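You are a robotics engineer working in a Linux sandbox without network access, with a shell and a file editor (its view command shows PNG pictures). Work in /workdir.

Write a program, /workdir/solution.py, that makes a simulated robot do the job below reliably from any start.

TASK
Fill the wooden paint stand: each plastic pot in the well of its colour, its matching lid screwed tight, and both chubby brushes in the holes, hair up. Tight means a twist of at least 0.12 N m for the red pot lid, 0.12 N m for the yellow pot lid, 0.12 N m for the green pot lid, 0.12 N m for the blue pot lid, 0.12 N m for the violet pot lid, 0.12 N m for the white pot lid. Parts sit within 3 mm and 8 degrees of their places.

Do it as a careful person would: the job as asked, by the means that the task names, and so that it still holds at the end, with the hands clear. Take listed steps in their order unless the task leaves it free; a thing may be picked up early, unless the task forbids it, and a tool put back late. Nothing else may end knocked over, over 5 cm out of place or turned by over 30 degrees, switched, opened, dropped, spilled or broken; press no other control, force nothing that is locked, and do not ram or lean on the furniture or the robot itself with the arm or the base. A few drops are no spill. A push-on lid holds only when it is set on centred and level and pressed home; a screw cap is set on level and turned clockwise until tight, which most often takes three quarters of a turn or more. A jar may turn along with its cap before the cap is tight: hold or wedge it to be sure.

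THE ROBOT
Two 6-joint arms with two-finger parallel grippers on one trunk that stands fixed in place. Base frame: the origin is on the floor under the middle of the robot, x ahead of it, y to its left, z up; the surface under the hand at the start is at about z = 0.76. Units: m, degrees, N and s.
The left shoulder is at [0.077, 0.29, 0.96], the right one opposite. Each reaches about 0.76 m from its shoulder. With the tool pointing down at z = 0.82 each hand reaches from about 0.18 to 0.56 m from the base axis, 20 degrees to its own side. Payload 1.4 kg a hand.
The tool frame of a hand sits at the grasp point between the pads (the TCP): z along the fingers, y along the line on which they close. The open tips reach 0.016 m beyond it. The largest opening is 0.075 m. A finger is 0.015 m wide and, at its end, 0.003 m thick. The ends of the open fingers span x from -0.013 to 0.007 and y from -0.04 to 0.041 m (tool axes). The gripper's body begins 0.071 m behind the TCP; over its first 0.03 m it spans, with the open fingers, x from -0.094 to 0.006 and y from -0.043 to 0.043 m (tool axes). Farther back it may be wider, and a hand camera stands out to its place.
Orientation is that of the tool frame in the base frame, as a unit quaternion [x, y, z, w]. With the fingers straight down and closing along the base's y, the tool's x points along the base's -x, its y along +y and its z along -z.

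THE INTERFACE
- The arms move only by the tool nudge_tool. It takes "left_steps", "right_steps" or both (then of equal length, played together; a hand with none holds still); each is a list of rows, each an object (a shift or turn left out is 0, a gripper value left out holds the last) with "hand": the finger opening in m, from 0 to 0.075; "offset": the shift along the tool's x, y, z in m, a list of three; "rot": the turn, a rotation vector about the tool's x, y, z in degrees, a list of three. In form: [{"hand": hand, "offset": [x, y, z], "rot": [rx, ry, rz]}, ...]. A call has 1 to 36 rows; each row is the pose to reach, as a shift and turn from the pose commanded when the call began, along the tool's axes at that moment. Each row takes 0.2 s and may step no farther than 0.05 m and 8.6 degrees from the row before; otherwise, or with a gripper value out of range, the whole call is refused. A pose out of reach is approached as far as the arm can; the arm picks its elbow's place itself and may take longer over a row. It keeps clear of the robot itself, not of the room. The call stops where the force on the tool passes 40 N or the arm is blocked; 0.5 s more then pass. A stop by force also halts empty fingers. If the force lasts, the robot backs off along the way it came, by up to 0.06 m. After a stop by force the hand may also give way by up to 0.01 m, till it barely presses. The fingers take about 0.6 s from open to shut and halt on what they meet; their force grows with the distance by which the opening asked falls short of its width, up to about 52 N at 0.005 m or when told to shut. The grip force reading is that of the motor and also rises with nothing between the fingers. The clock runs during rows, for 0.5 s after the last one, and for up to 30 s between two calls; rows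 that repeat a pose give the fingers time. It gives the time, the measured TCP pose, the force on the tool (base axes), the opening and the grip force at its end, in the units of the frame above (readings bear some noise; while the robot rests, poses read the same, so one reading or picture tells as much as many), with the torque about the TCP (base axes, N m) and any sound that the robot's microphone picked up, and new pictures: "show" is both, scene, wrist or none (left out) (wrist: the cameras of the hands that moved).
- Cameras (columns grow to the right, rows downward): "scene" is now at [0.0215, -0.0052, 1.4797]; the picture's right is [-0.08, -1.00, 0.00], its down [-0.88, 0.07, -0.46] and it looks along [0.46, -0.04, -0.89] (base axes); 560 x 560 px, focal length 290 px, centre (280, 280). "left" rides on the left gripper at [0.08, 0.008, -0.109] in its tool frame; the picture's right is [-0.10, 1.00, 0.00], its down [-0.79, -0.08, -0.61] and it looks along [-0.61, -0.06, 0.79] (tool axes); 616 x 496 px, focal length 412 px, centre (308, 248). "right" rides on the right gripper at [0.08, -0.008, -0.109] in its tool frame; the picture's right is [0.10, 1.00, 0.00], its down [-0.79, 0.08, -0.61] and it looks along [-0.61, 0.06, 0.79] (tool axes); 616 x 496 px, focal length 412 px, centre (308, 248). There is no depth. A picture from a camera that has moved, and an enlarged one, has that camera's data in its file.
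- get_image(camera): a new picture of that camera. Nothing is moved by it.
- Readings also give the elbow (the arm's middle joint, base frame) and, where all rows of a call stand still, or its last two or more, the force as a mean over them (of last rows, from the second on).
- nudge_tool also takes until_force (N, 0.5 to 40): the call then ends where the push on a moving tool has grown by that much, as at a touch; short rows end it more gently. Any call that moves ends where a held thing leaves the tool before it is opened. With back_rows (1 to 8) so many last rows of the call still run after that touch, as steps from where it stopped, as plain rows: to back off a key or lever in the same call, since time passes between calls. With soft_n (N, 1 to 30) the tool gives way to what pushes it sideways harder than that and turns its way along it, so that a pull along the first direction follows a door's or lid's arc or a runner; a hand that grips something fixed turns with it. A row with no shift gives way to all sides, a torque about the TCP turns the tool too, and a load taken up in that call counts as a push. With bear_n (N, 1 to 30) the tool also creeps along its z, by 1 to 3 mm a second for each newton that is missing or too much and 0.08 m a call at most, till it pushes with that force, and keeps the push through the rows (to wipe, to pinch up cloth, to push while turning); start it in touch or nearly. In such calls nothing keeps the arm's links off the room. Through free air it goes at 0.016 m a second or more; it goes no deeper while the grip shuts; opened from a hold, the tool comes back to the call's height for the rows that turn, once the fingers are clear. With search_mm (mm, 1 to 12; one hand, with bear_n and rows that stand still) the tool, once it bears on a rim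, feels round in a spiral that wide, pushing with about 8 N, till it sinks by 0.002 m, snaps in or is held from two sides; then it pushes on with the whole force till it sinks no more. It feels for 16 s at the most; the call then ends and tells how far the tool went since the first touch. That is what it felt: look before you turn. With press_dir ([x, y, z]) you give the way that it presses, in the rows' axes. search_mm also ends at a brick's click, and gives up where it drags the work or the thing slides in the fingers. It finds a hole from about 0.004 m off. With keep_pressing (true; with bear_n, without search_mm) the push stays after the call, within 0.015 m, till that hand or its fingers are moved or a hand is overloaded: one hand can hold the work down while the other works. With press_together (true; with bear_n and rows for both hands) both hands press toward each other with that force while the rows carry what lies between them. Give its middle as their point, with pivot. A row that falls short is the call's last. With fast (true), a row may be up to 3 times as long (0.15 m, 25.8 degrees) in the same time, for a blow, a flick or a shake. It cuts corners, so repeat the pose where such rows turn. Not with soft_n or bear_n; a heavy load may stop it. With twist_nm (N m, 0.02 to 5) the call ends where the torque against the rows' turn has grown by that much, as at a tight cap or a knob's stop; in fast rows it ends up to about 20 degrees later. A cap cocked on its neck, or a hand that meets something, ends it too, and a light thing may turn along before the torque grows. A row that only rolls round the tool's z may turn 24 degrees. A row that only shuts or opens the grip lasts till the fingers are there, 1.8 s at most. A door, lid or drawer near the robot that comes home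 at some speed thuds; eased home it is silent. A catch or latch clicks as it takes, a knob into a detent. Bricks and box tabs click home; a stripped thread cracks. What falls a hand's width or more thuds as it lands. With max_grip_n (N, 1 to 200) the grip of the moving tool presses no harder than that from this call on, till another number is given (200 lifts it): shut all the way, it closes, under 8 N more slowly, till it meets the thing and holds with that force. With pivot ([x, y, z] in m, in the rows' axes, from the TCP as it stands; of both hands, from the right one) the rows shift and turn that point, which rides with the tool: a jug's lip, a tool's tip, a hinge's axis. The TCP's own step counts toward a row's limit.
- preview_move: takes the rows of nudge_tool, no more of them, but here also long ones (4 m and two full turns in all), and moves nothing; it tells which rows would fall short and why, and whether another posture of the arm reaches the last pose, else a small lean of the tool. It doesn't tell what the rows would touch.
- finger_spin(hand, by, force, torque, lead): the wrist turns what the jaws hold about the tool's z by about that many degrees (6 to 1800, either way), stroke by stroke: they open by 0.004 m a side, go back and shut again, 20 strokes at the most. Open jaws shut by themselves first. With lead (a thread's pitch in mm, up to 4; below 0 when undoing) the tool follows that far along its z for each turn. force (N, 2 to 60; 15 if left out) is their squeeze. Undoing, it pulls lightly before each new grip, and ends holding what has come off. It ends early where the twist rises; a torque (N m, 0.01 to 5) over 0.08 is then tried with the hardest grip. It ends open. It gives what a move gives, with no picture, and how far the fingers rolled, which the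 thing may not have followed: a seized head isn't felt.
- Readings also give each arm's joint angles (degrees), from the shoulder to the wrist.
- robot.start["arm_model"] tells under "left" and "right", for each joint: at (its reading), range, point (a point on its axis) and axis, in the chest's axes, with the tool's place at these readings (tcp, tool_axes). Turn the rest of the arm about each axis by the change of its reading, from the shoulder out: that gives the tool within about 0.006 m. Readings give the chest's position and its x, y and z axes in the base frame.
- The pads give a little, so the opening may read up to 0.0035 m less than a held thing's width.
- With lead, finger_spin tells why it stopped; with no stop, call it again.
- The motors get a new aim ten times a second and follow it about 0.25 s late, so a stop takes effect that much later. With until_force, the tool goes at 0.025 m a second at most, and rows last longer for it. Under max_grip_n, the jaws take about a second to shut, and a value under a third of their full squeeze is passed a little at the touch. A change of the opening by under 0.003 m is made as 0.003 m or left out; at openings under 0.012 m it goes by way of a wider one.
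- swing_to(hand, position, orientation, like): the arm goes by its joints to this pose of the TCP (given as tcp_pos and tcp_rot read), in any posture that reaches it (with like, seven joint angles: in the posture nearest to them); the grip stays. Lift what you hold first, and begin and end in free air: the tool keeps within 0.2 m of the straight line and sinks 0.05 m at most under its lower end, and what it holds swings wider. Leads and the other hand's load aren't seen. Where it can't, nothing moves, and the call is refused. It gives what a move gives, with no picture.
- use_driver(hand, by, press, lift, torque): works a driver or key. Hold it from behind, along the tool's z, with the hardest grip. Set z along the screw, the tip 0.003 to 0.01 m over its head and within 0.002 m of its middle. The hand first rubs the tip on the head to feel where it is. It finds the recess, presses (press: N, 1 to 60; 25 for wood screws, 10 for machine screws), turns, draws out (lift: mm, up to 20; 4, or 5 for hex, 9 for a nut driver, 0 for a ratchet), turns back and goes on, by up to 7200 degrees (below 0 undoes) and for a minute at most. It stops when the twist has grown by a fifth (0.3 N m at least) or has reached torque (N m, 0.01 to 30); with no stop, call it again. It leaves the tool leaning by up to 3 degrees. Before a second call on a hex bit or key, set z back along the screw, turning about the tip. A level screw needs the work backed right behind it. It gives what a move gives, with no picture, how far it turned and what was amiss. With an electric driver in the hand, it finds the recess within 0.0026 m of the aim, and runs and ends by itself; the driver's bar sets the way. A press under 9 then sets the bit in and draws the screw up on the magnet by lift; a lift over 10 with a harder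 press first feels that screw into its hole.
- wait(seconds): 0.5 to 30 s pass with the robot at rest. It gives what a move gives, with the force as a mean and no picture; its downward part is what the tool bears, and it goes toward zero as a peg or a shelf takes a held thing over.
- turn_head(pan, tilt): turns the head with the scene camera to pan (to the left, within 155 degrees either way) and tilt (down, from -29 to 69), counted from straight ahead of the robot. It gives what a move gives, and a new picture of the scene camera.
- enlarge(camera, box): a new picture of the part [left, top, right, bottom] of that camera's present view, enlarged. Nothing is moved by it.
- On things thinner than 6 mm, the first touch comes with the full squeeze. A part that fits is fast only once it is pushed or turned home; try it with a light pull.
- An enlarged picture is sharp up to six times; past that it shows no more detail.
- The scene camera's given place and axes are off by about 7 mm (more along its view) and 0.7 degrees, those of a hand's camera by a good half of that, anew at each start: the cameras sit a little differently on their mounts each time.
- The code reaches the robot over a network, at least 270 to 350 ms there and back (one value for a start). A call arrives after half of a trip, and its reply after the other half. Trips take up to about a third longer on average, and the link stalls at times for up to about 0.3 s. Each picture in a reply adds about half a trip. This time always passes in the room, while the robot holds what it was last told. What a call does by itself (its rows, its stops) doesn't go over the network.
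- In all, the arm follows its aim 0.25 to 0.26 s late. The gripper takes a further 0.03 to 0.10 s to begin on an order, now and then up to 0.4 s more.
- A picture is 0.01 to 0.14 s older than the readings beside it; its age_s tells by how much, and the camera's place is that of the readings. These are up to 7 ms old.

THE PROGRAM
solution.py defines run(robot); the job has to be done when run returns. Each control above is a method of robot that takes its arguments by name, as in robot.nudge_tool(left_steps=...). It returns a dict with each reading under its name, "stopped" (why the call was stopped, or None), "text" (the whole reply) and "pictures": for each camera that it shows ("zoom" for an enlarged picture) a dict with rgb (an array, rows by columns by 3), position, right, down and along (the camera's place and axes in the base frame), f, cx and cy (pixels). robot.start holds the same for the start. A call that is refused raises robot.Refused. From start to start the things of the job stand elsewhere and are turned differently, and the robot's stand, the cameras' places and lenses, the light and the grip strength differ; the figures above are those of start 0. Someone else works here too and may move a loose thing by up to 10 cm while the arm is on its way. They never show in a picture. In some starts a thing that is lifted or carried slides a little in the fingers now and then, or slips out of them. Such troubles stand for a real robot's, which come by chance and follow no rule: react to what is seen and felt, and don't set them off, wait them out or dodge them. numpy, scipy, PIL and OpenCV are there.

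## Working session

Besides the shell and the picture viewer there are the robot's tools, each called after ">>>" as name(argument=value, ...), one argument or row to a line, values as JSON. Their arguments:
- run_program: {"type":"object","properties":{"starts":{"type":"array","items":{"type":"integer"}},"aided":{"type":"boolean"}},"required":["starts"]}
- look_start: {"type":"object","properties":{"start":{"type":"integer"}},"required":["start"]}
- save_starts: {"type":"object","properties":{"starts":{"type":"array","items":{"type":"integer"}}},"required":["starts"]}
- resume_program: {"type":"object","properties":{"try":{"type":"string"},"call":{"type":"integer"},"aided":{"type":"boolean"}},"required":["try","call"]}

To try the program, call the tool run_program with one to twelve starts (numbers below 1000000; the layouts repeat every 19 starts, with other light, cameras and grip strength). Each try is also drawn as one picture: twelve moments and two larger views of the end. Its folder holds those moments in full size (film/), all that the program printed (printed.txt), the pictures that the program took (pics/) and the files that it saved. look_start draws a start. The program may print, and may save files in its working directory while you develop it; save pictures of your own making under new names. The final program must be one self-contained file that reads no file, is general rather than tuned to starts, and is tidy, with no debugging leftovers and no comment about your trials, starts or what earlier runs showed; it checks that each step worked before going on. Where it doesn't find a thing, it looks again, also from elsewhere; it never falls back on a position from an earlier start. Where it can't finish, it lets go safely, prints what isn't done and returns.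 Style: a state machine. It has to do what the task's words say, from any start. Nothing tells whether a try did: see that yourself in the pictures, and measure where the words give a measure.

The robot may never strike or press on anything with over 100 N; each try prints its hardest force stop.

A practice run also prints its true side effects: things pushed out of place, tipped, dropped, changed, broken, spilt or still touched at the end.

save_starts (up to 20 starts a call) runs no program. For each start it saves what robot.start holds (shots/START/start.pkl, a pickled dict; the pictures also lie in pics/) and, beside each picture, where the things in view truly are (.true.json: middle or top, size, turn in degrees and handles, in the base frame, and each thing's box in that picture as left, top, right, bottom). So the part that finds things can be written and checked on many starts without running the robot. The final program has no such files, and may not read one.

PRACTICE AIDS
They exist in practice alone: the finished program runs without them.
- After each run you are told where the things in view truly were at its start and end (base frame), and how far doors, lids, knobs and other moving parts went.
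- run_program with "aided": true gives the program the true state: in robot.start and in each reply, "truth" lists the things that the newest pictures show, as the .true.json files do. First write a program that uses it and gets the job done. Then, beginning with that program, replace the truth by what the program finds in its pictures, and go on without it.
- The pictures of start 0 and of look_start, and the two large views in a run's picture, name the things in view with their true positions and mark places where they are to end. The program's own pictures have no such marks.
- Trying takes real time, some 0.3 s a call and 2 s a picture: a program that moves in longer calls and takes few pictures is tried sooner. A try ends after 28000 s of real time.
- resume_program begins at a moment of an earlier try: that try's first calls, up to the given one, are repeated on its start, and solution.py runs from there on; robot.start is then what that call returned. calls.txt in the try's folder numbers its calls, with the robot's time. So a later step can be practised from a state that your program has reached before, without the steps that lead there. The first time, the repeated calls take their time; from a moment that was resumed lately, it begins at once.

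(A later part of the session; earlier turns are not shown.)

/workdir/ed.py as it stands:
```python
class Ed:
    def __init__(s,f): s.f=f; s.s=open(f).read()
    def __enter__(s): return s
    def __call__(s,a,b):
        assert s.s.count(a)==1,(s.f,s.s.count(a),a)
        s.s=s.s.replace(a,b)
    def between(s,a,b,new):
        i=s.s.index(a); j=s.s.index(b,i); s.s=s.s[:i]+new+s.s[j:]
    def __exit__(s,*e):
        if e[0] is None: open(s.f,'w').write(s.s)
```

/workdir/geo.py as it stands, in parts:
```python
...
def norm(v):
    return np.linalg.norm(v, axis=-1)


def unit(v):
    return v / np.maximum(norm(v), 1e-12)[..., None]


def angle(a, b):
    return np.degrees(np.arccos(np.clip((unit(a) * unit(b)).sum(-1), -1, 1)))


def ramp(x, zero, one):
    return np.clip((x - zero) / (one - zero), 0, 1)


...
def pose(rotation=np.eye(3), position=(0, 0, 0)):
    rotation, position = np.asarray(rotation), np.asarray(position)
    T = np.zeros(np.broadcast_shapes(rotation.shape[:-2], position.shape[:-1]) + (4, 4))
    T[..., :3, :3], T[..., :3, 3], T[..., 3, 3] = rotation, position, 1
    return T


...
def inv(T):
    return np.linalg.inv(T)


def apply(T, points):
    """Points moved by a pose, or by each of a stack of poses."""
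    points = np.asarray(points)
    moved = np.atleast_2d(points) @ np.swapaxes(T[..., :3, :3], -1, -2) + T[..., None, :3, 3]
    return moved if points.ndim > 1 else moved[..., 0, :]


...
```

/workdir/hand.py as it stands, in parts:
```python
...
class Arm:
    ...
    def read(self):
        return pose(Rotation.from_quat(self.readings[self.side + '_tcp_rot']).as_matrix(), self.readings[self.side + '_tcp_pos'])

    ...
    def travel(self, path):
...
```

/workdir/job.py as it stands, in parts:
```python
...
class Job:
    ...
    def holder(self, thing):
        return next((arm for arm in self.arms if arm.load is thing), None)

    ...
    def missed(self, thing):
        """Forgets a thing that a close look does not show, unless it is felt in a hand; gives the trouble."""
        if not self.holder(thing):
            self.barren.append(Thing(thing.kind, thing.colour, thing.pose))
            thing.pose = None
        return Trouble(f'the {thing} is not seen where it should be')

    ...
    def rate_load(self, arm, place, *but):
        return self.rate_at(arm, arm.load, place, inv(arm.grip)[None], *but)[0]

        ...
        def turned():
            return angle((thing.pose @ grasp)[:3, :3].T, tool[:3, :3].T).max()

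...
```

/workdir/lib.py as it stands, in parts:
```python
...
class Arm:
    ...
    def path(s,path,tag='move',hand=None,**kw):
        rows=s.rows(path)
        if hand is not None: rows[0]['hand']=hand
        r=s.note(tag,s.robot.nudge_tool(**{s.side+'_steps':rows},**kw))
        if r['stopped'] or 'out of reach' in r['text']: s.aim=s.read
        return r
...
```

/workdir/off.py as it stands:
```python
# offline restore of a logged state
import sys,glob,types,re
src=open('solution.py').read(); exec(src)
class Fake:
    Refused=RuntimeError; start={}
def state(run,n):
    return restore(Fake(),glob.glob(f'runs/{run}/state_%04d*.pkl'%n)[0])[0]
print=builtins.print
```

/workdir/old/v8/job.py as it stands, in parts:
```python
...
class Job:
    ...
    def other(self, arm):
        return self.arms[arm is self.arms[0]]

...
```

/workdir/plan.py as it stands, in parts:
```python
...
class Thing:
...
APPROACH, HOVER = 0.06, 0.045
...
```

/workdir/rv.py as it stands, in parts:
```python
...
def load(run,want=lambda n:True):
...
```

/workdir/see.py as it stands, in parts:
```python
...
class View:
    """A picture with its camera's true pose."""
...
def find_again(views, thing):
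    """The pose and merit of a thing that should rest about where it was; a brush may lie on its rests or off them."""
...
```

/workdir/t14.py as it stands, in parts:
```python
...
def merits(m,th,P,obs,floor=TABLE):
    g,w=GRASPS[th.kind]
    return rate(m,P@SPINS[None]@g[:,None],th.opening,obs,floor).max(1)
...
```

```bash
cd /workdir && cat > t64.py <<'EOF'
exec(open('off.py').read())
np.set_printoptions(precision=1,suppress=True,linewidth=170)
C=pickle.load(open('brush.pkl','rb'))
def mk(raw,cam):
    _,f,c,op,im=raw; v=View(dict(rgb=cv2.imdecode(im,1)[...,::-1],f=f,cx=c[0]+.5,cy=c[1]+.5),cam); v.open=(cv2.imdecode(op,0)>0).astype(np.float32); return v
import see
res=[]
for d,c,raws in C:
    if c[0]!='find_again' or len(c[1])!=2: continue
    th=Thing(*c[3]); sl=[90-abs(90-angle(th.pose[:3,2],cam[:3,3]-th.pose[:3,3])) for cam in c[2]]
    if sl[0]>35: continue
    vs=[mk(r,cam) for r,cam in zip(raws,c[2])]; row=[]
    for order in (1,-1):
        p,m=see.find_again(vs[::order],th); e=(p[:3,3]-c[6][0])*1e3; ax=p[:3,2]; row+=[e@ax,e@np.cross(Z,ax),e[2],m*100]
    print(d,c[1],np.round(sl),np.array(row)); res.append(row)
print(np.abs(res).mean(0),np.abs(res).max(0))
EOF
python3 t64.py
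```

```text
049_start101 [1658, 1655] [34. 60.] [ 0.5  1.5 -0.5 77.3  0.6  1.2 -0.7 78.3]
049_start101 [1767, 1764] [35. 65.] [ 6.3 -1.4 -0.3 67.2 -0.1 -1.5 -1.3 69.8]
049_start105 [1414, 1411] [35. 80.] [-0.7  0.7  0.7 82.4 -0.3  0.7  0.2 83. ]
049_start105 [1472, 1468] [34. 67.] [ 6.2 -2.4 -1.2 67.2  0.1 -2.3 -1.7 67.4]
051_start120 [1646, 1643] [34. 60.] [ 0.3  1.1 -0.2 77.4  0.5  0.5 -0.6 76.6]
053_start124 [1534, 1531] [31. 60.] [-3.8  1.8  0.7 72.9 -3.5  2.5  0.8 62. ]
053_start132 [1276, 1273] [14. 61.] [ 1.5  1.   0.  78.3  1.1  0.6 -0.8 74.7]
053_start135 [1313, 1310] [35. 65.] [ 2.6  3.  -0.4 78.2  7.   2.6 -1.  78.6]
056_start137 [1379, 1376] [14. 72.] [ 0.2 -1.   0.6 58.2  0.  -0.9  1.1 62.6]
056_start139 [1458, 1455] [13. 60.] [ 1.2  1.3 -0.5 73.8  1.5  1.8 -0.5 74.9]
057_start137 [1379, 1376] [12. 66.] [45.9 -0.2 -0.2 52.5  1.4  5.8  5.8 49.7]
[ 6.3  1.4  0.5 71.4  1.5  1.9  1.3 70.7] [45.9  3.   1.2 82.4  7.   5.8  5.8 83. ]
```

```bash
cd /workdir && cat > t65.py <<'EOF'
exec(open('off.py').read())
np.set_printoptions(precision=0,suppress=True,linewidth=170)
N=Counter()
for d in sorted(glob.glob('runs/0[45]*_start*')):
    if int(d[5:8])<47 or not os.path.exists(d+'/cases.pkl'): continue
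    cs=pickle.load(open(d+'/cases.pkl','rb'))
    for a,b in zip(cs,cs[1:]):
        if len(b[1])==2 and a[1]==b[1][1:] and a[5][0] is not None and b[5][0] is not None and b[1][0]>a[1][0]:
            N[b[0],b[3][0]]+=1; mv=norm((a[5][0]-b[5][0])[:3,3])*1e3
            if mv>11: print(d[5:],b[0],b[3][:2],b[1],'moved %.0f turned %.0f m %.2f %.2f'%(mv,angle(a[5][0][:3,2],b[5][0][:3,2]),a[5][1],b[5][1]),'errs',[c[6] and round(1e3*norm(c[5][0][:3,3]-c[6][0])) for c in (a,b)])
print(N)
EOF
python3 t65.py
```

```text
048_start12 find_again ('pot', 'red') [57, 54] moved 11 turned 3 m 0.58 0.87 errs [12, 8]
049_start101 find_again ('brush', 'chubby') [1818, 1815] moved 14 turned 6 m 0.87 0.71 errs [15, 3]
049_start103 find_again ('brush', 'chubby') [1481, 1478] moved 15 turned 0 m 0.71 0.86 errs [15, 4]
049_start103 find_again ('brush', 'chubby') [1504, 1500] moved 11 turned 2 m 0.89 0.74 errs [13, 6]
049_start110 find_again ('pot', 'yellow') [745, 742] moved 11 turned 4 m 0.60 0.83 errs [9, 3]
053_start125 find_again ('pot', 'red') [58, 55] moved 13 turned 2 m 0.58 0.88 errs [14, 7]
053_start126 find_again ('pot', 'red') [58, 55] moved 13 turned 5 m 0.69 0.88 errs [11, 8]
056_start136 find_again ('pot', 'green') [306, 303] moved 11 turned 2 m 0.65 0.88 errs [10, 6]
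056_start144 find_again ('pot', 'red') [59, 56] moved 13 turned 3 m 0.60 0.87 errs [13, 7]
056_start145 find_again ('pot', 'red') [56, 53] moved 18 turned 3 m 0.54 0.84 errs [18, 8]
056_start145 find_again ('pot', 'yellow') [787, 784] moved 11 turned 2 m 0.62 0.83 errs [11, 5]
056_start145 find_again ('brush', 'chubby') [1584, 1581] moved 11 turned 6 m 0.72 0.78 errs [11, 2]
057_start137 find_again ('brush', 'chubby') [1379, 1376] moved 44 turned 8 m 0.56 0.53 errs [4, 46]
Counter({('find_again', 'pot'): 385, ('find_again', 'lid'): 381, ('find_near', 'jar'): 373, ('find_again', 'jar'): 131, ('find_again', 'brush'): 125, ('find_near', 'lid'): 33, ('find_near', 'brush'): 26, ('find_near', 'pot'): 24})
```

```bash
cd /workdir && python3 - <<'EOF'
from ed import Ed
with Ed('plan.py') as e:
    e("FERRULE = 0.041\n","FERRULE, HAIR = 0.041, 0.056\n")
    e('''    They lean every way from the axis, at places given as (height on the axis, distance ahead of the TCP, merit).
''','''    They lean every way from the axis, at places given as (height on the axis, distance ahead of the TCP, merit).
    Round things are best taken along their axis, a brush so that the hand's camera does not see it end on.
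''')
    e('''            merits.append(merit - 0.3 * abs(np.sin(np.radians(lean))) * (kind != 'brush'))
''','''            end_on = ramp(abs(unit(apply(tool, [0.08, 0, -0.109 - APPROACH]))[2]), 0.85, 0.95)
            merits.append(merit - (0.6 * end_on if kind == 'brush' else 0.3 * abs(np.sin(np.radians(lean)))))
''')
with Ed('hand.py') as e:
    e('''    def outline(self):
''','''    @property
    def holds_hair(self):
        return apply(inv(self.grip), 0.008 * Z)[2] > HAIR

    def outline(self):
''')
with Ed('job.py') as e:
    e('''        self.travel(arm, thing.pose @ grasp @ back)
        if not find(''','''        seen = thing.pose
        self.travel(arm, seen @ grasp @ back)
        if not find(''')
    e('''            raise self.missed(thing)
        if turned() > 12:
''','''            raise self.missed(thing)
        if aside and norm((thing.pose - seen)[:3, 3]) > 0.025:
            thing.pose = seen
            return False
        if turned() > 12:
''')
    e("if holder and self.rate_load(holder, goal, *but).max() > 0.5:","if holder and not holder.holds_hair and self.rate_load(holder, goal, *but).max() > 0.5:")
    e('''        if not arm.load_upright:
            return False
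''','''        if arm.holds_hair or not arm.load_upright:
            return False
''')
    e('''"""Looks at a thing from two sides and grips it close to a planned pose, unless it lies otherwise than thought."""''','''"""Looks at a thing from two sides and grips it close to a planned pose, unless the looks disagree with that or each other."""''')
EOF
grep -h "take .*brush" runs/056*/log.txt | awk '{print $3,$6,$7,$8,$9,$10,$11,$12,$13}' | sort | uniq -c | sort -rn | head -40; grep -h "INSERT .*brush" runs/05[36]*/log.txt | sed 's/.*grip//' | cut -c1-40 | sort | tail -8
```

```text
      1 right grip [42.4 0. 12.9] lean -90/-0.0 w 10.1
      1 right grip [42.1 -0. 17.9] lean -83/-0.0 w 9.9
      1 right grip [41.9 -0. 11. ] lean -82/0.0 w
      1 right grip [41.6 -0. 10.8] lean -82/-0.0 w 10.1
      1 right grip [41.1 -0. 9. ] lean -82/0.0 w
      1 right grip [40.7 0. 16.8] lean -83/-0.0 w 10.1
      1 right grip [40.2 -0. 23.5] lean -75/-0.0 w 10.1
      1 right grip [40.1 -0. 11.8] lean -83/-0.0 w 10.0
      1 right grip [39.6 0. 15.9] lean -75/0.0 w 10.2
      1 right grip [30.9 -0. 35.4] lean -45/0.0 w 10.2
      1 right grip [30.5 -0. 35.5] lean -45/0.0 w 10.2
      1 right grip [1.5 0. 6.5] lean -113/-0.0 w 10.7
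      1 right grip [-19.6 -0. -1.1] lean -67/-0.0 w 10.9
      1 right grip [-18.3 0. -2.1] lean -68/0.0 w 11.0
      1 left grip [43. 0. 11.2] lean -83/0.0 w 10.1
      1 left grip [42.7 0. 5.6] lean -90/0.0 w 10.2
      1 left grip [42.5 -0. 10.1] lean -83/-0.0 w 10.2
      1 left grip [41.7 0. 18.8] lean -83/-0.0 w 9.9
      1 left grip [41.7 -0. 9.6] lean -82/0.0 w 10.1
      1 left grip [41.6 0. 13. ] lean -83/-0.0 w
      1 left grip [41.3 0. 17.7] lean -83/0.0 w 10.0
      1 left grip [41.2 0. 10.9] lean -82/0.0 w 10.2
      1 left grip [41.2 -0. 10.2] lean -82/-0.0 w 10.2
      1 left grip [40.8 0. 11.9] lean -82/-0.0 w 10.1
      1 left grip [40.7 0. 11. ] lean -82/0.0 w
      1 left grip [40.7 -0. 8.9] lean -82/0.0 w 10.3
      1 left grip [ 1.1 0. 11. ] lean -75/-0.0
      1 left grip [ 0.4 -0. 5.2] lean -142/-0.0 w
      1 left grip [ 0.2 -0. 6.2] lean -143/0.0 w
 [45.1 -0.2 12.2] lean -82/0.2 w 10.2 la
 [45.3  2.5 18.3] lean -84/-0.2 w 10.1 l
 [45.7  0.8 12.6] lean -83/0.2 w 10.0 la
 [46.  -1.7 21.4] lean -74/0.1 w 10.0 la
 [46.7 -0.3  7. ] lean -90/0.5 w 10.2 la
 [46.8 -0.5 11.1] lean -83/-0.1 w 10.1 l
 [47.6 -0.8 12.7] lean -82/-0.1 w 10.2 l
 [48.1 -0.8 14.4] lean -83/-0.2 w 10.2 l
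```

```bash
cd /workdir && mkdir -p old/v11 && cp geo.py plan.py hand.py see.py job.py dbg.py old/v11/ && ./mk.sh "STOP=lambda J,n:sum(J.troubles.values())>9" "FORCE=24" && export OMP_NUM_THREADS=1 OPENBLAS_NUM_THREADS=1 && (python3 dry.py 056_start137 056_start143 > a.txt 2>&1 & python3 dry.py 056_start139 056_start146 > b.txt 2>&1; wait); cat a.txt b.txt | cut -c1-200
```

```text
056_start137 done 8 {'pick_up': 20, 'meet': 8, 'set_down': 12} worst 13 122 s
056_start143 done 8 {'pick_up': 18, 'meet': 7, 'set_down': 10} worst 18 75 s
056_start139 done 8 {'pick_up': 20, 'set_down': 12, 'meet': 8} worst 16 124 s
056_start146 done 8 {'pick_up': 15, 'set_down': 7, 'meet': 6} worst 25 59 s
```

>>> run_program(
  starts=[148,149,150,151,152,153,154,155,156,157,158,159],
  aided=true,
)

```text
start 148: the program ran to its end; ended at 2473 s after 1296 calls; force stops 0; side effects: none; picture: runs/059_start148/film.png
truly, at the start (base frame, m): red paint pot middle [0.506, 0.349, 0.778], turned -94.0 degrees; yellow paint pot middle [0.309, 0.389, 0.787], turned -21.0 degrees; green paint pot middle [0.3, 0.192, 0.787], turned 53.0 degrees; blue paint pot middle [0.318, 0.266, 0.787], turned -29.0 degrees; violet paint pot middle [0.393, 0.286, 0.787], turned 160.0 degrees; white paint pot middle [0.41, 0.402, 0.784], turned -133.0 degrees; chubby paintbrush middle [0.385, 0.137, 0.784], turned -90.0 degrees; chubby paintbrush middle [0.39, -0.229, 0.784], turned -87.0 degrees; red pot lid middle [0.358, -0.314, 0.774], turned 9.0 degrees; yellow pot lid middle [0.472, -0.444, 0.774], turned 174.0 degrees; green pot lid middle [0.471, -0.379, 0.774], turned 106.0 degrees; blue pot lid middle [0.315, -0.384, 0.774], turned 156.0 degrees; violet pot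 lid middle [0.297, -0.284, 0.772], turned 109.0 degrees; white pot lid middle [0.363, -0.466, 0.774], turned 86.0 degrees; paint stand middle [0.415, -0.05, 0.774], turned -90.0 degrees; paint pot board middle [0.385, 0.25, 0.771], turned -90.0 degrees
truly, at the end (base frame, m): chubby paintbrush middle [0.455, -0.15, 0.845], turned -113.0 degrees; chubby paintbrush middle [0.385, -0.15, 0.845], turned -38.0 degrees; red pot lid middle [0.459, 0.037, 0.809], turned 23.0 degrees; yellow pot lid middle [0.388, 0.037, 0.809], turned -157.0 degrees; green pot lid middle [0.46, -0.029, 0.809], turned -82.0 degrees; blue pot lid middle [0.389, -0.029, 0.809], turned -23.0 degrees; violet pot lid middle [0.46, -0.092, 0.809], turned 57.0 degrees; white pot lid middle [0.389, -0.093, 0.809], turned 121.0 degrees; lid board middle [0.395, -0.342, 0.771], turned -87.0 degrees
truly, parts that move: spare paint drawer slides from 0 (shut) to 320 (open) mm: 0 at the start, 0 to 0 on the way, 0 at the end
END #1296 t=2471 real=1650 done 8 troubles 0

start 149: the program ran to its end; ended at 3161 s after 1535 calls; force stops 0; side effects: none; picture: runs/059_start149/film.png
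truly, at the start (base frame, m): red paint pot middle [0.359, 0.461, 0.783], turned -101.0 degrees; yellow paint pot middle [0.409, 0.54, 0.783], turned -72.0 degrees; green paint pot middle [0.502, 0.398, 0.787], turned -147.0 degrees; blue paint pot middle [0.533, 0.338, 0.787], turned -166.0 degrees; violet paint pot middle [0.342, 0.384, 0.778], turned -96.0 degrees; white paint pot middle [0.474, 0.524, 0.787], turned -175.0 degrees; chubby paintbrush middle [0.462, 0.273, 0.784], turned -90.0 degrees; chubby paintbrush middle [0.44, -0.128, 0.784], turned -90.0 degrees; red pot lid middle [0.387, -0.184, 0.774], turned -128.0 degrees; yellow pot lid middle [0.532, -0.33, 0.773], turned 49.0 degrees; green pot lid middle [0.386, -0.248, 0.774], turned -95.0 degrees; blue pot lid middle [0.339, -0.343, 0.771], turned -56.0 degrees; violet pot lid middle [0.493, -0.259, 0.774], turned -141.0 degrees; white pot lid middle [0.359, -0.086, 0.771], turned 92.0 degrees; paint stand middle [0.465, 0.1, 0.774], turned -90.0 degrees; paint pot board middle [0.463, 0.386, 0.771], turned -90.0 degrees
truly, at the end (base frame, m): red paint pot middle [0.513, 0.188, 0.794], turned -144.0 degrees; yellow paint pot middle [0.442, 0.188, 0.794], turned -101.0 degrees; blue paint pot middle [0.441, 0.123, 0.794], turned -148.0 degrees; violet paint pot middle [0.514, 0.058, 0.794], turned -51.0 degrees; white paint pot middle [0.442, 0.057, 0.794], turned -146.0 degrees; chubby paintbrush middle [0.509, 0.002, 0.845], turned -56.0 degrees; chubby paintbrush middle [0.439, 0.001, 0.845], turned -20.0 degrees; red pot lid middle [0.513, 0.188, 0.809], turned 155.0 degrees; yellow pot lid middle [0.442, 0.188, 0.809], turned 34.0 degrees; green pot lid middle [0.513, 0.124, 0.809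], turned 117.0 degrees; blue pot lid middle [0.441, 0.123, 0.809], turned -100.0 degrees; violet pot lid middle [0.514, 0.058, 0.809], turned 51.0 degrees; white pot lid middle [0.442, 0.057, 0.809], turned 27.0 degrees; paint pot board middle [0.463, 0.386, 0.771], turned -90.0 degrees
truly, parts that move: pen drawer slides from 0 (shut) to 320 (open) mm: 0 at the start, 0 to 0 on the way, 0 at the end; spare paint drawer slides from 0 (shut) to 320 (open) mm: 0 at the start, 0 to 0 on the way, 0 at the end
trouble: the red pot is not seen where it should be
trouble: the right arm stopped in row 1 (right hand): the held thing left the tool; the commanded pose is now 
END #1535 t=3158 real=2000 done 8 troubles 2

start 150: the program ran to its end; ended at 3282 s after 1842 calls; force stops 0; side effects: none; picture: runs/059_start150/film.png
truly, at the start (base frame, m): red paint pot middle [0.45, 0.269, 0.787], turned -104.0 degrees; yellow paint pot middle [0.35, 0.405, 0.787], turned -43.0 degrees; green paint pot middle [0.356, 0.266, 0.787], turned -86.0 degrees; blue paint pot middle [0.433, 0.447, 0.787], turned -113.0 degrees; violet paint pot middle [0.281, 0.315, 0.783], turned -23.0 degrees; white paint pot middle [0.35, 0.341, 0.787], turned 49.0 degrees; chubby paintbrush middle [0.41, 0.209, 0.784], turned -79.0 degrees; chubby paintbrush middle [0.384, -0.192, 0.784], turned -90.0 degrees; red pot lid middle [0.342, -0.257, 0.774], turned -90.0 degrees; yellow pot lid middle [0.297, -0.437, 0.771], turned -157.0 degrees; green pot lid middle [0.481, -0.27, 0.772], turned 60.0 degrees; blue pot lid middle [0.342, -0.331, 0.774], turned -90.0 degrees; violet pot lid middle [0.404, -0.243, 0.774], turned -137.0 degrees; white pot lid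 middle [0.41, -0.328, 0.774], turned 31.0 degrees; paint stand middle [0.415, 0.0, 0.774], turned -90.0 degrees; paint pot board middle [0.388, 0.32, 0.771], turned -79.0 degrees
truly, at the end (base frame, m): chubby paintbrush middle [0.455, -0.101, 0.845], turned -118.0 degrees; chubby paintbrush middle [0.385, -0.1, 0.845], turned -18.0 degrees; red pot lid middle [0.461, 0.087, 0.809], turned 122.0 degrees; yellow pot lid middle [0.389, 0.087, 0.809], turned 117.0 degrees; green pot lid middle [0.459, 0.022, 0.809], turned -155.0 degrees; blue pot lid middle [0.389, 0.023, 0.809], turned 137.0 degrees; violet pot lid middle [0.46, -0.043, 0.809], turned 68.0 degrees; white pot lid middle [0.389, -0.042, 0.809], turned 15.0 degrees; paint pot board middle [0.388, 0.32, 0.771], turned -79.0 degrees; lid board middle [0.384, -0.305, 0.771], turned -90.0 degrees
trouble: the left arm fell short
END #1842 t=3279 real=2199 done 8 troubles 1

start 151: the program ran to its end; ended at 2854 s after 1425 calls; force stops 0; side effects: none; picture: runs/059_start151/film.png
truly, at the start (base frame, m): red paint pot middle [0.587, 0.187, 0.779], turned 91.0 degrees; yellow paint pot middle [0.421, 0.398, 0.784], turned -72.0 degrees; green paint pot middle [0.436, 0.225, 0.787], turned -67.0 degrees; blue paint pot middle [0.557, 0.27, 0.787], turned -127.0 degrees; violet paint pot middle [0.426, 0.316, 0.787], turned 91.0 degrees; white paint pot middle [0.531, 0.396, 0.783], turned -68.0 degrees; chubby paintbrush middle [0.462, 0.131, 0.784], turned -92.0 degrees; chubby paintbrush middle [0.46, -0.225, 0.784], turned -92.0 degrees; red pot lid middle [0.479, -0.359, 0.774], turned -145.0 degrees; yellow pot lid middle [0.472, -0.435, 0.774], turned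 -37.0 degrees; green pot lid middle [0.554, -0.435, 0.771], turned -117.0 degrees; violet pot lid middle [0.386, -0.419, 0.774], turned 160.0 degrees; white pot lid middle [0.392, -0.481, 0.772], turned 169.0 degrees; lid board middle [0.457, -0.335, 0.771], turned -92.0 degrees; paint pot board middle [0.467, 0.244, 0.771], turned -92.0 degrees; paint stand middle [0.515, -0.05, 0.774], turned -90.0 degrees
truly, at the end (base frame, m): red paint pot middle [0.56, 0.037, 0.794], turned 109.0 degrees; yellow paint pot middle [0.49, 0.036, 0.794], turned -84.0 degrees; green paint pot middle [0.561, -0.029, 0.794], turned -40.0 degrees; white paint pot middle [0.489, -0.093, 0.794], turned 57.0 degrees; chubby paintbrush middle [0.485, -0.15, 0.845], turned -104.0 degrees; chubby paintbrush middle [0.555, -0.151, 0.845], turned -38.0 degrees; red pot lid middle [0.56, 0.037, 0.809], turned 163.0 degrees; yellow pot lid middle [0.49, 0.036, 0.809], turned -119.0 degrees; green pot lid middle [0.561, -0.029, 0.809], turned -152.0 degrees; blue pot lid middle [0.489, -0.027, 0.809], turned -42.0 degrees; violet pot lid middle [0.56, -0.093, 0.809], turned 108.0 degrees; white pot lid middle [0.489, -0.093, 0.809], turned -106.0 degrees
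truly, parts that move: spare paint drawer slides from 0 (shut) to 320 (open) mm: 0 at the start, 0 to 0 on the way, 0 at the end; pen drawer slides from 0 (shut) to 320 (open) mm: 0 at the start, 0 to 0 on the way, 0 at the end
trouble: the right hand, 0 mm open, does not hold the yellow lid
END #1425 t=2851 real=1830 done 8 troubles 1

start 152: the program ran to its end; ended at 3900 s after 2025 calls; force stops 0; side effects: none; picture: runs/059_start152/film.png
truly, at the start (base frame, m): red paint pot middle [0.444, 0.357, 0.787], turned 78.0 degrees; yellow paint pot middle [0.299, 0.411, 0.778], turned -172.0 degrees; green paint pot middle [0.281, 0.196, 0.783], turned -61.0 degrees; blue paint pot middle [0.451, 0.202, 0.787], turned 30.0 degrees; violet paint pot middle [0.378, 0.202, 0.787], turned 129.0 degrees; white paint pot middle [0.381, 0.393, 0.783], turned 105.0 degrees; chubby paintbrush middle [0.386, 0.127, 0.784], turned -90.0 degrees; chubby paintbrush middle [0.383, -0.238, 0.784], turned -89.0 degrees; red pot lid middle [0.472, -0.318, 0.774], turned -3.0 degrees; yellow pot lid middle [0.413, -0.477, 0.774], turned -79.0 degrees; green pot lid middle [0.392, -0.396, 0.774], turned -107.0 degrees; blue pot lid middle [0.414, -0.3, 0.774], turned -133.0 degrees; violet pot lid middle [0.482, -0.417, 0.772], turned 2.0 degrees; white pot lid middle [0.295, -0.483, 0.771], turned 77.0 degrees; paint stand middle [0.415, -0.05, 0.774], turned -90.0 degrees; lid board middle [0.384, -0.349, 0.771], turned -89.0 degrees
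truly, at the end (base frame, m): chubby paintbrush middle [0.386, -0.15, 0.845], turned -120.0 degrees; chubby paintbrush middle [0.456, -0.15, 0.845], turned -18.0 degrees; red pot lid middle [0.461, 0.038, 0.809], turned 14.0 degrees; yellow pot lid middle [0.39, 0.037, 0.809], turned -133.0 degrees; green pot lid middle [0.461, -0.027, 0.809], turned 115.0 degrees; blue pot lid middle [0.389, -0.027, 0.809], turned 10.0 degrees; violet pot lid middle [0.462, -0.093, 0.809], turned 64.0 degrees; white pot lid middle [0.391, -0.092, 0.809], turned -170.0 degrees; lid board middle [0.385, -0.349, 0.771], turned -89.0 degrees
truly, parts that move: spare paint drawer slides from 0 (shut) to 320 (open) mm: 0 at the start, 0 to 0 on the way, 0 at the end
trouble: no hand can get at the white pot
trouble: no hand can get at the white pot
trouble: no hand can get at the white pot
trouble: no hand can get at the white pot
trouble: no hand can get at the white pot
END #2025 t=3897 real=2610 done 8 troubles 9

start 153: the program ran to its end; ended at 2695 s after 1310 calls; force stops 0; side effects: none; picture: runs/059_start153/film.png
truly, at the start (base frame, m): red paint pot middle [0.36, 0.275, 0.787], turned 21.0 degrees; yellow paint pot middle [0.338, 0.183, 0.783], turned -33.0 degrees; green paint pot middle [0.533, 0.249, 0.787], turned 147.0 degrees; blue paint pot middle [0.505, 0.116, 0.787], turned 62.0 degrees; violet paint pot middle [0.462, 0.182, 0.787], turned 8.0 degrees; white paint pot middle [0.445, 0.273, 0.787], turned -117.0 degrees; chubby paintbrush middle [0.441, 0.07, 0.784], turned -91.0 degrees; chubby paintbrush middle [0.435, -0.289, 0.784], turned -90.0 degrees; red pot lid middle [0.413, -0.392, 0.774], turned -15.0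 degrees; yellow pot lid middle [0.347, -0.545, 0.771], turned 37.0 degrees; green pot lid middle [0.333, -0.46, 0.771], turned 138.0 degrees; blue pot lid middle [0.499, -0.35, 0.774], turned 95.0 degrees; violet pot lid middle [0.338, -0.395, 0.772], turned -104.0 degrees; white pot lid middle [0.398, -0.485, 0.774], turned -69.0 degrees; paint stand middle [0.465, -0.1, 0.774], turned -90.0 degrees; lid board middle [0.435, -0.4, 0.771], turned -90.0 degrees
truly, at the end (base frame, m): chubby paintbrush middle [0.435, -0.2, 0.845], turned -90.0 degrees; chubby paintbrush middle [0.505, -0.201, 0.845], turned -29.0 degrees; red pot lid middle [0.511, -0.013, 0.809], turned -96.0 degrees; yellow pot lid middle [0.439, -0.013, 0.809], turned 5.0 degrees; green pot lid middle [0.51, -0.079, 0.809], turned -124.0 degrees; blue pot lid middle [0.439, -0.078, 0.809], turned 11.0 degrees; violet pot lid middle [0.511, -0.144, 0.809], turned -22.0 degrees; white pot lid middle [0.439, -0.143, 0.809], turned -142.0 degrees; lid board middle [0.435, -0.4, 0.771], turned -90.0 degrees
truly, parts that move: spare paint drawer slides from 0 (shut) to 320 (open) mm: 0 at the start, 0 to 0 on the way, 0 at the end; pen drawer slides from 0 (shut) to 320 (open) mm: 0 at the start, 0 to 0 on the way, 0 at the end
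END #1310 t=2691 real=1735 done 8 troubles 0

start 154: the program ran to its end; ended at 2751 s after 1362 calls; force stops 0; side effects: pots brush1 is still touched; picture: runs/059_start154/film.png
truly, at the start (base frame, m): red paint pot middle [0.461, 0.356, 0.787], turned 59.0 degrees; yellow paint pot middle [0.359, 0.438, 0.787], turned 10.0 degrees; green paint pot middle [0.318, 0.257, 0.787], turned -175.0 degrees; blue paint pot middle [0.476, 0.289, 0.787], turned 36.0 degrees; violet paint pot middle [0.345, 0.381, 0.787], turned -25.0 degrees; white paint pot middle [0.473, 0.43, 0.787], turned -160.0 degrees; chubby paintbrush middle [0.397, 0.192, 0.784], turned -94.0 degrees; chubby paintbrush middle [0.407, -0.176, 0.784], turned -93.0 degrees; red pot lid middle [0.318, -0.223, 0.774], turned 175.0 degrees; yellow pot lid middle [0.475, -0.428, 0.772], turned 179.0 degrees; green pot lid middle [0.405, -0.241, 0.774], turned -7.0 degrees; blue pot lid middle [0.432, -0.318, 0.774], turned 113.0 degrees; violet pot lid middle [0.464, -0.257, 0.774], turned 92.0 degrees; white pot lid middle [0.34, -0.403, 0.774], turned 37.0 degrees; paint stand middle [0.415, 0.0, 0.774], turned -90.0 degrees; paint pot board middle [0.405, 0.305, 0.771], turned -94.0 degrees
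truly, at the end (base frame, m): red paint pot middle [0.461, 0.087, 0.794], turned 58.0 degrees; yellow paint pot middle [0.389, 0.086, 0.794], turned -176.0 degrees; green paint pot middle [0.461, 0.022, 0.794], turned -44.0 degrees; blue paint pot middle [0.388, 0.022, 0.794], turned 46.0 degrees; violet paint pot middle [0.46, -0.042, 0.794], turned -162.0 degrees; white paint pot middle [0.389, -0.043, 0.794], turned -146.0 degrees; chubby paintbrush middle [0.456, -0.101, 0.886], turned -142.0 degrees; chubby paintbrush middle [0.408, -0.172, 0.784], turned -93.0 degrees; red pot lid middle [0.461, 0.087, 0.809], turned 84.0 degrees; yellow pot lid middle [0.389, 0.086, 0.809], turned -91.0 degrees; green pot lid middle [0.461, 0.022, 0.809], turned -27.0 degrees; blue pot lid middle [0.388, 0.022, 0.809], turned 43.0 degrees; violet pot lid middle [0.46, -0.042, 0.809], turned -124.0 degrees; white pot lid middle [0.389, -0.043, 0.809], turned 3.0 degrees; wide flat paintbrush middle [0.563, -0.119, 0.794], turned 64.0 degrees; paint stand middle [0.415, 0.0, 0.774], turned -90.0 degrees
truly, parts that move: pen drawer slides from 0 (shut) to 320 (open) mm: 0 at the start, 0 to 0 on the way, 0 at the end
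trouble: the left arm fell short
trouble: the left arm fell short
trouble: the left arm fell short
trouble: the left arm fell short
trouble: the left arm fell short
END #1362 t=2751 real=1831 done 6 troubles 10

start 155: the program ran to its end; ended at 2821 s after 1517 calls; force stops 0; side effects: none; picture: runs/059_start155/film.png
truly, at the start (base frame, m): red paint pot middle [0.49, 0.423, 0.783], turned 170.0 degrees; yellow paint pot middle [0.281, 0.308, 0.783], turned 76.0 degrees; green paint pot middle [0.303, 0.464, 0.787], turned -165.0 degrees; blue paint pot middle [0.441, 0.285, 0.787], turned 115.0 degrees; violet paint pot middle [0.395, 0.361, 0.787], turned 4.0 degrees; white paint pot middle [0.484, 0.503, 0.783], turned -86.0 degrees; chubby paintbrush middle [0.385, 0.237, 0.784], turned -90.0 degrees; chubby paintbrush middle [0.379, -0.13, 0.784], turned -87.0 degrees; red pot lid middle [0.357, -0.264, 0.774], turned -80.0 degrees; yellow pot lid middle [0.411, -0.204, 0.774], turned 110.0 degrees; green pot lid middle [0.428, -0.267, 0.774], turned -87.0 degrees; blue pot lid middle [0.288, -0.257, 0.772], turned 32.0 degrees; violet pot lid middle [0.479, -0.179, 0.772], turned 168.0 degrees; white pot lid middle [0.368, -0.325, 0.774], turned -164.0 degrees; paint pot board middle [0.385, 0.35, 0.771], turned -90.0 degrees; paint stand middle [0.415, 0.05, 0.774], turned -90.0 degrees
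truly, at the end (base frame, m): red paint pot middle [0.46, 0.136, 0.794], turned 178.0 degrees; yellow paint pot middle [0.389, 0.136, 0.794], turned 33.0 degrees; green paint pot middle [0.46, 0.071, 0.794], turned 41.0 degrees; blue paint pot middle [0.389, 0.072, 0.794], turned -18.0 degrees; violet paint pot middle [0.461, 0.007, 0.794], turned -74.0 degrees; white paint pot middle [0.389, 0.008, 0.794], turned -86.0 degrees; chubby paintbrush middle [0.455, -0.05, 0.845], turned -97.0 degrees; chubby paintbrush middle [0.385, -0.05, 0.845], turned -22.0 degrees; red pot lid middle [0.46, 0.136, 0.809], turned -138.0 degrees; yellow pot lid middle [0.389, 0.136, 0.809], turned -36.0 degrees; green pot lid middle [0.46, 0.071, 0.809], turned 48.0 degrees; blue pot lid middle [0.389, 0.072, 0.809], turned 177.0 degrees; violet pot lid middle [0.461, 0.007, 0.809], turned 14.0 degrees; white pot lid middle [0.389, 0.008, 0.809], turned 179.0 degrees; paint pot board middle [0.385, 0.35, 0.771], turned -90.0 degrees
truly, parts that move: pen drawer slides from 0 (shut) to 320 (open) mm: 0 at the start, 0 to 0 on the way, 0 at the end; spare paint drawer slides from 0 (shut) to 320 (open) mm: 0 at the start, 0 to 0 on the way, 0 at the end
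END #1517 t=2819 real=1871 done 8 troubles 0

start 156: the program ran to its end; ended at 3118 s after 1516 calls; force stops 0; side effects: none; picture: runs/059_start156/film.png
truly, at the start (base frame, m): red paint pot middle [0.355, 0.428, 0.778], turned 88.0 degrees; yellow paint pot middle [0.447, 0.48, 0.787], turned -113.0 degrees; green paint pot middle [0.488, 0.306, 0.787], turned 171.0 degrees; blue paint pot middle [0.554, 0.311, 0.787], turned -4.0 degrees; violet paint pot middle [0.509, 0.484, 0.787], turned 169.0 degrees; white paint pot middle [0.393, 0.332, 0.787], turned -170.0 degrees; chubby paintbrush middle [0.462, 0.261, 0.784], turned -97.0 degrees; chubby paintbrush middle [0.485, -0.138, 0.784], turned -93.0 degrees; red pot lid middle [0.394, -0.219, 0.774], turned -176.0 degrees; yellow pot lid middle [0.572, -0.391, 0.77], turned 62.0 degrees; green pot lid middle [0.385, -0.386, 0.771], turned 81.0 degrees; blue pot lid middle [0.46, -0.324, 0.774], turned -169.0 degrees; violet pot lid middle [0.476, -0.182, 0.774], turned -93.0 degrees; white pot lid middle [0.579, -0.269, 0.771], turned 169.0 degrees; paint pot board middle [0.476, 0.374, 0.771], turned -97.0 degrees; lid board middle [0.479, -0.249, 0.771], turned -93.0 degrees
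truly, at the end (base frame, m): red paint pot middle [0.56, 0.138, 0.794], turned 66.0 degrees; green paint pot middle [0.561, 0.072, 0.794], turned -146.0 degrees; blue paint pot middle [0.49, 0.073, 0.794], turned -59.0 degrees; violet paint pot middle [0.56, 0.008, 0.794], turned 172.0 degrees; white paint pot middle [0.489, 0.007, 0.794], turned -115.0 degrees; chubby paintbrush middle [0.555, -0.049, 0.845], turned -87.0 degrees; chubby paintbrush middle [0.617, -0.048, 0.766], turned 166.0 degrees; red pot lid middle [0.56, 0.138, 0.809], turned -64.0 degrees; yellow pot lid middle [0.49, 0.137, 0.809], turned -74.0 degrees; green pot lid middle [0.561, 0.072, 0.809], turned 50.0 degrees; blue pot lid middle [0.49, 0.073, 0.809], turned 46.0 degrees; violet pot lid middle [0.56, 0.008, 0.809], turned -170.0 degrees; white pot lid middle [0.489, 0.007, 0.809], turned 146.0 degrees; paint pot board middle [0.476, 0.374, 0.771], turned -97.0 degrees
truly, parts that move: pen drawer slides from 0 (shut) to 320 (open) mm: 0 at the start, 0 to 0 on the way, 0 at the end; spare paint drawer slides from 0 (shut) to 320 (open) mm: 0 at the start, 0 to 0 on the way, 0 at the end
trouble: no hand can get at the chubby brush
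trouble: no hand can get at the chubby brush
trouble: no hand can get at the chubby brush
trouble: no hand can get at the chubby brush
trouble: no hand can get at the chubby brush
END #1516 t=3084 real=2011 done 7 troubles 9

start 157: the program ran to its end; ended at 2575 s after 1316 calls; force stops 0; side effects: none; picture: runs/059_start157/film.png
truly, at the start (base frame, m): red paint pot middle [0.235, 0.271, 0.783], turned 1.0 degrees; yellow paint pot middle [0.241, 0.205, 0.783], turned -2.0 degrees; green paint pot middle [0.383, 0.16, 0.787], turned 30.0 degrees; blue paint pot middle [0.259, 0.337, 0.787], turned 16.0 degrees; violet paint pot middle [0.322, 0.28, 0.787], turned -18.0 degrees; white paint pot middle [0.441, 0.341, 0.783], turned -172.0 degrees; chubby paintbrush middle [0.35, 0.105, 0.784], turned -87.0 degrees; chubby paintbrush middle [0.298, -0.289, 0.784], turned -84.0 degrees; red pot lid middle [0.235, -0.38, 0.774], turned -11.0 degrees; yellow pot lid middle [0.34, -0.527, 0.774], turned 129.0 degrees; green pot lid middle [0.375, -0.409, 0.774], turned 1.0 degrees; blue pot lid middle [0.271, -0.431, 0.774], turned -84.0 degrees; violet pot lid middle [0.299, -0.349, 0.774], turned -75.0 degrees; white pot lid middle [0.235, -0.491, 0.774], turned -89.0 degrees; paint stand middle [0.365, -0.1, 0.774], turned -90.0 degrees; wide flat paintbrush middle [0.513, -0.219, 0.794], turned 64.0 degrees
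truly, at the end (base frame, m): chubby paintbrush middle [0.405, -0.2, 0.845], turned -118.0 degrees; chubby paintbrush middle [0.335, -0.2, 0.845], turned -9.0 degrees; red pot lid middle [0.41, -0.012, 0.809], turned 93.0 degrees; yellow pot lid middle [0.338, -0.013, 0.809], turned -115.0 degrees; green pot lid middle [0.41, -0.079, 0.809], turned -87.0 degrees; blue pot lid middle [0.339, -0.078, 0.809], turned 9.0 degrees; violet pot lid middle [0.41, -0.142, 0.809], turned -2.0 degrees; white pot lid middle [0.339, -0.143, 0.809], turned -6.0 degrees; lid board middle [0.309, -0.399, 0.771], turned -84.0 degrees; postcard-size canvas board middle [0.515, 0.525, 0.762], turned -95.0 degrees
END #1316 t=2572 real=1697 done 8 troubles 0

start 158: the program ran to its end; ended at 3339 s after 1748 calls; force stops 0; side effects: none; picture: runs/059_start158/film.png
truly, at the start (base frame, m): red paint pot middle [0.579, 0.264, 0.787], turned -115.0 degrees; yellow paint pot middle [0.639, 0.386, 0.783], turned -98.0 degrees; green paint pot middle [0.468, 0.186, 0.787], turned 127.0 degrees; blue paint pot middle [0.58, 0.19, 0.787], turned -88.0 degrees; violet paint pot middle [0.477, 0.272, 0.787], turned 28.0 degrees; white paint pot middle [0.471, 0.334, 0.787], turned 176.0 degrees; chubby paintbrush middle [0.538, 0.123, 0.784], turned -90.0 degrees; chubby paintbrush middle [0.496, -0.234, 0.784], turned -85.0 degrees; red pot lid middle [0.449, -0.325, 0.774], turned -72.0 degrees; yellow pot lid middle [0.502, -0.432, 0.774], turned -66.0 degrees; green pot lid middle [0.525, -0.323, 0.774], turned 159.0 degrees; blue pot lid middle [0.601, -0.286, 0.771], turned -40.0 degrees; violet pot lid middle [0.435, -0.487, 0.772], turned 81.0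 degrees; white pot lid middle [0.611, -0.406, 0.772], turned 65.0 degrees; lid board middle [0.506, -0.345, 0.771], turned -85.0 degrees; paint pot board middle [0.538, 0.236, 0.771], turned -90.0 degrees
truly, at the end (base frame, m): red paint pot middle [0.61, 0.038, 0.794], turned 158.0 degrees; yellow paint pot middle [0.539, 0.037, 0.794], turned -1.0 degrees; green paint pot middle [0.61, -0.028, 0.794], turned 43.0 degrees; blue paint pot middle [0.539, -0.028, 0.794], turned 111.0 degrees; violet paint pot middle [0.611, -0.092, 0.794], turned 153.0 degrees; white paint pot middle [0.539, -0.092, 0.794], turned 158.0 degrees; chubby paintbrush middle [0.606, -0.149, 0.845], turned -80.0 degrees; chubby paintbrush middle [0.535, -0.15, 0.845], turned -4.0 degrees; red pot lid middle [0.61, 0.038, 0.809], turned 92.0 degrees; yellow pot lid middle [0.539, 0.037, 0.809], turned 22.0 degrees; green pot lid middle [0.61, -0.028, 0.809], turned -122.0 degrees; blue pot lid middle [0.539, -0.028, 0.809], turned 89.0 degrees; violet pot lid middle [0.611, -0.092, 0.809], turned 47.0 degrees; white pot lid middle [0.539, -0.092, 0.809], turned -104.0 degrees
truly, parts that move: pen drawer slides from 0 (shut) to 320 (open) mm: 0 at the start, 0 to 0 on the way, 0 at the end; spare paint drawer slides from 0 (shut) to 320 (open) mm: 0 at the start, 0 to 0 on the way, 0 at the end
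trouble: the yellow lid is not seen where it should be
END #1748 t=3336 real=2121 done 8 troubles 1

start 159: the program ran to its end; ended at 2928 s after 1754 calls; force stops 0; side effects: none; picture: runs/059_start159/film.png
truly, at the start (base frame, m): red paint pot middle [0.396, 0.214, 0.787], turned -42.0 degrees; yellow paint pot middle [0.273, 0.276, 0.779], turned 129.0 degrees; green paint pot middle [0.33, 0.214, 0.787], turned 12.0 degrees; blue paint pot middle [0.369, 0.4, 0.783], turned -24.0 degrees; violet paint pot middle [0.299, 0.352, 0.783], turned 40.0 degrees; white paint pot middle [0.367, 0.338, 0.787], turned -8.0 degrees; chubby paintbrush middle [0.413, 0.134, 0.784], turned -88.0 degrees; chubby paintbrush middle [0.385, -0.239, 0.784], turned -90.0 degrees; red pot lid middle [0.286, -0.386, 0.771], turned -121.0 degrees; yellow pot lid middle [0.407, -0.495, 0.773], turned -21.0 degrees; green pot lid middle [0.485, -0.29, 0.771], turned -165.0 degrees; blue pot lid middle [0.36, -0.311, 0.774], turned -150.0 degrees; violet pot lid middle [0.427, -0.304, 0.774], turned -90.0 degrees; white pot lid middle [0.287, -0.47, 0.772], turned 52.0 degrees; paint pot board middle [0.409, 0.247, 0.771], turned -88.0 degrees; lid board middle [0.385, -0.35, 0.771], turned -90.0 degrees
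truly, at the end (base frame, m): red paint pot middle [0.461, 0.037, 0.794], turned -91.0 degrees; violet paint pot middle [0.461, -0.093, 0.794], turned 168.0 degrees; chubby paintbrush middle [0.455, -0.15, 0.845], turned -99.0 degrees; chubby paintbrush middle [0.385, -0.149, 0.845], turned -11.0 degrees; red pot lid middle [0.461, 0.037, 0.809], turned 72.0 degrees; yellow pot lid middle [0.389, 0.038, 0.809], turned -40.0 degrees; green pot lid middle [0.46, -0.027, 0.809], turned 36.0 degrees; blue pot lid middle [0.39, -0.028, 0.809], turned 92.0 degrees; violet pot lid middle [0.461, -0.093, 0.809], turned -20.0 degrees; white pot lid middle [0.389, -0.092, 0.809], turned 94.0 degrees; lid board middle [0.385, -0.349, 0.771], turned -90.0 degrees
truly, parts that move: pen drawer slides from 0 (shut) to 320 (open) mm: 0 at the start, 0 to 0 on the way, 0 at the end; spare paint drawer slides from 0 (shut) to 320 (open) mm: 0 at the start, 0 to 0 on the way, 0 at the end
END #1754 t=2926 real=2005 done 8 troubles 0
```

```bash
cd /workdir; grep -E "SAYS|FORCE" runs/059_start*/log.txt | cut -c9-260 | head -40; echo; grep -v INSPECT runs/059_start154/log.txt | sed -n '/plant_brush/,$p' | head -24 | cut -c1-200
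```

```text
_start149/log.txt:  #175 SAYS nudge_tool stopped in row 1 (right hand): the held thing left the tool; the commanded pose is now the measured one
_start150/log.txt:  #1571 SAYS nudge_tool left hand out of reach, approached as far as the arm can: row 2 (row 2: joint 4 at its end (1 is at the shoulder); short by 0.005 m and 7.0 degrees)
_start152/log.txt:  #1283 SAYS nudge_tool right hand out of reach, approached as far as the arm can: row 2 (row 2: the arm would meet the robot's body; short by 0.0 m and 6.0 degrees)
_start152/log.txt:  #1303 FORCE right [-2.4 -1.1 25.7] q [ 58.8  31.4 105.5  37.5  -1.  -49.7] at [297.6 -31.2 804.5]
_start152/log.txt:  #1304 FORCE right [ 0.9 -0.3 24.2] q [ 51.9  34.6 100.   39.5  -3.3   3.1] at [297.7 -29.9 803.4]
_start152/log.txt:  #1305 FORCE right [ 0.9 -3.6 25.6] q [ 45.4  31.1 106.5  36.9  -4.9  57.3] at [298.  -29.5 803.4]
_start152/log.txt:  #1306 FORCE right [ 0.2 -7.4 30. ] q [ 44.2  24.6 118.4  30.3  -7.3 110.3] at [298.9 -23.8 803.2]
_start152/log.txt:  #1384 SAYS nudge_tool right hand out of reach, approached as far as the arm can: row 1 (row 1: joint 4 at its end (1 is at the shoulder); short by 0.008 m and 3.0 degrees)
_start154/log.txt:  #280 SAYS nudge_tool stopped in row 4 (left hand): the held thing left the tool; the commanded pose is now the measured one
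_start154/log.txt:  #1355 SAYS nudge_tool left hand out of reach, approached as far as the arm can: row 7 (row 7: the arm would meet the other arm; short by 0.005 m and 0.0 degrees)
_start154/log.txt:  #1356 SAYS nudge_tool left hand out of reach, approached as far as the arm can: row 1 (row 1: the arm would meet the other arm; short by 0.011 m and 0.0 degrees)
_start154/log.txt:  #1357 SAYS nudge_tool left hand out of reach, approached as far as the arm can: row 1 (row 1: the arm would meet the other arm; short by 0.01 m and 0.0 degrees)
_start154/log.txt:  #1358 SAYS nudge_tool left hand out of reach, approached as far as the arm can: row 1 (row 1: the arm would meet the other arm; short by 0.01 m and 0.0 degrees)
_start154/log.txt:  #1359 SAYS nudge_tool left hand out of reach, approached as far as the arm can: row 1 (row 1: the arm would meet the other arm; short by 0.01 m and 0.0 degrees)
_start154/log.txt:  #1360 SAYS nudge_tool left hand out of reach, approached as far as the arm can: row 1 (row 1: the arm would meet the other arm; short by 0.01 m and 0.0 degrees)
_start154/log.txt:  #1361 SAYS nudge_tool left hand out of reach, approached as far as the arm can: row 1 (row 1: the arm would meet the other arm; short by 0.01 m and 0.0 degrees)
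_start154/log.txt:  #1362 SAYS nudge_tool left hand out of reach, approached as far as the arm can: row 1 (row 1: the arm would meet the other arm; short by 0.01 m and 0.0 degrees)
_start156/log.txt:  #1351 SAYS nudge_tool heard: thud | stopped in row 18 (right hand): the held thing left the tool; the commanded pose is now the measured one

#1285 plant_brush chubby brush t=2545 real=1699
  #1290 rest chubby brush 1  [414.2 189.1 784.3] m0.77 err [-0.3  1.4  0.3] tilt 91/90
  #1293 rest chubby brush 2  [414.5 190.8 782.8] m0.81 err [-0.   3.  -1.2] tilt 90/90
  #1300 take left chubby brush grip [0.  0.  5.8] lean -112/0.0 w 10.8
  #1307 held left chubby brush 1  moved [ 1.5  1.1 -2.4] 0.4 deg m0.86 err [-0.7  2.2 -1.4] tilt 60/60
  #1311 held left chubby brush 2  moved [ 1.2  2.  -2.7] 0.2 deg m0.79 err [-0.1  2.2 -1.5] tilt 60/60
  #1318 take right chubby brush grip [16.6 -0.  43.9] lean -22/0.0 w 10.2
  #1318 met at [-118.    30.1  870.4] axis [ 0.3 -0.8  0.5]
  #1330 anchor [-0.6  1.  -1.2] [ 0.2 -0.  -0.1]
  #1334 anchor [ 0.1  2.2 -1. ] [ 0.  -0.1 -0.1]
  #1336 held right chubby brush 2  moved [1.8 1.5 1.8] 1.0 deg m0.75 err [-2.4  0.1 -1.7] tilt 1/0
  #1343 INSERT right chubby brush False h 20.4 [-1.4  2.1 36.9] tilt 0.2 grip [18.4  1.5 45.7] lean -23/-0.9 w 10.3 lands 6 beside [0. 0.]
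  #1350 anchor [-0.7  0.8 -1.4] [ 0.1 -0.  -0.1]
  #1354 anchor [-0.3  2.1 -1.3] [ 0.   0.  -0.1]
  #1355 SAYS nudge_tool left hand out of reach, approached as far as the arm can: row 7 (row 7: the arm would meet the other arm; short by 0.005 m and 0.0 degrees)
trouble: the left arm fell short
#1355 recover chubby brush t=2737 real=1816
#1355 survey chubby brush t=2737 real=1816
  #1356 SAYS nudge_tool left hand out of reach, approached as far as the arm can: row 1 (row 1: the arm would meet the other arm; short by 0.011 m and 0.0 degrees)
trouble: the left arm fell short
#1356 recover chubby brush t=2739 real=1818
#1356 survey chubby brush t=2739 real=1818
  #1357 SAYS nudge_tool left hand out of reach, approached as far as the arm can: row 1 (row 1: the arm would meet the other arm; short by 0.01 m and 0.0 degrees)
trouble: the left arm fell short
```

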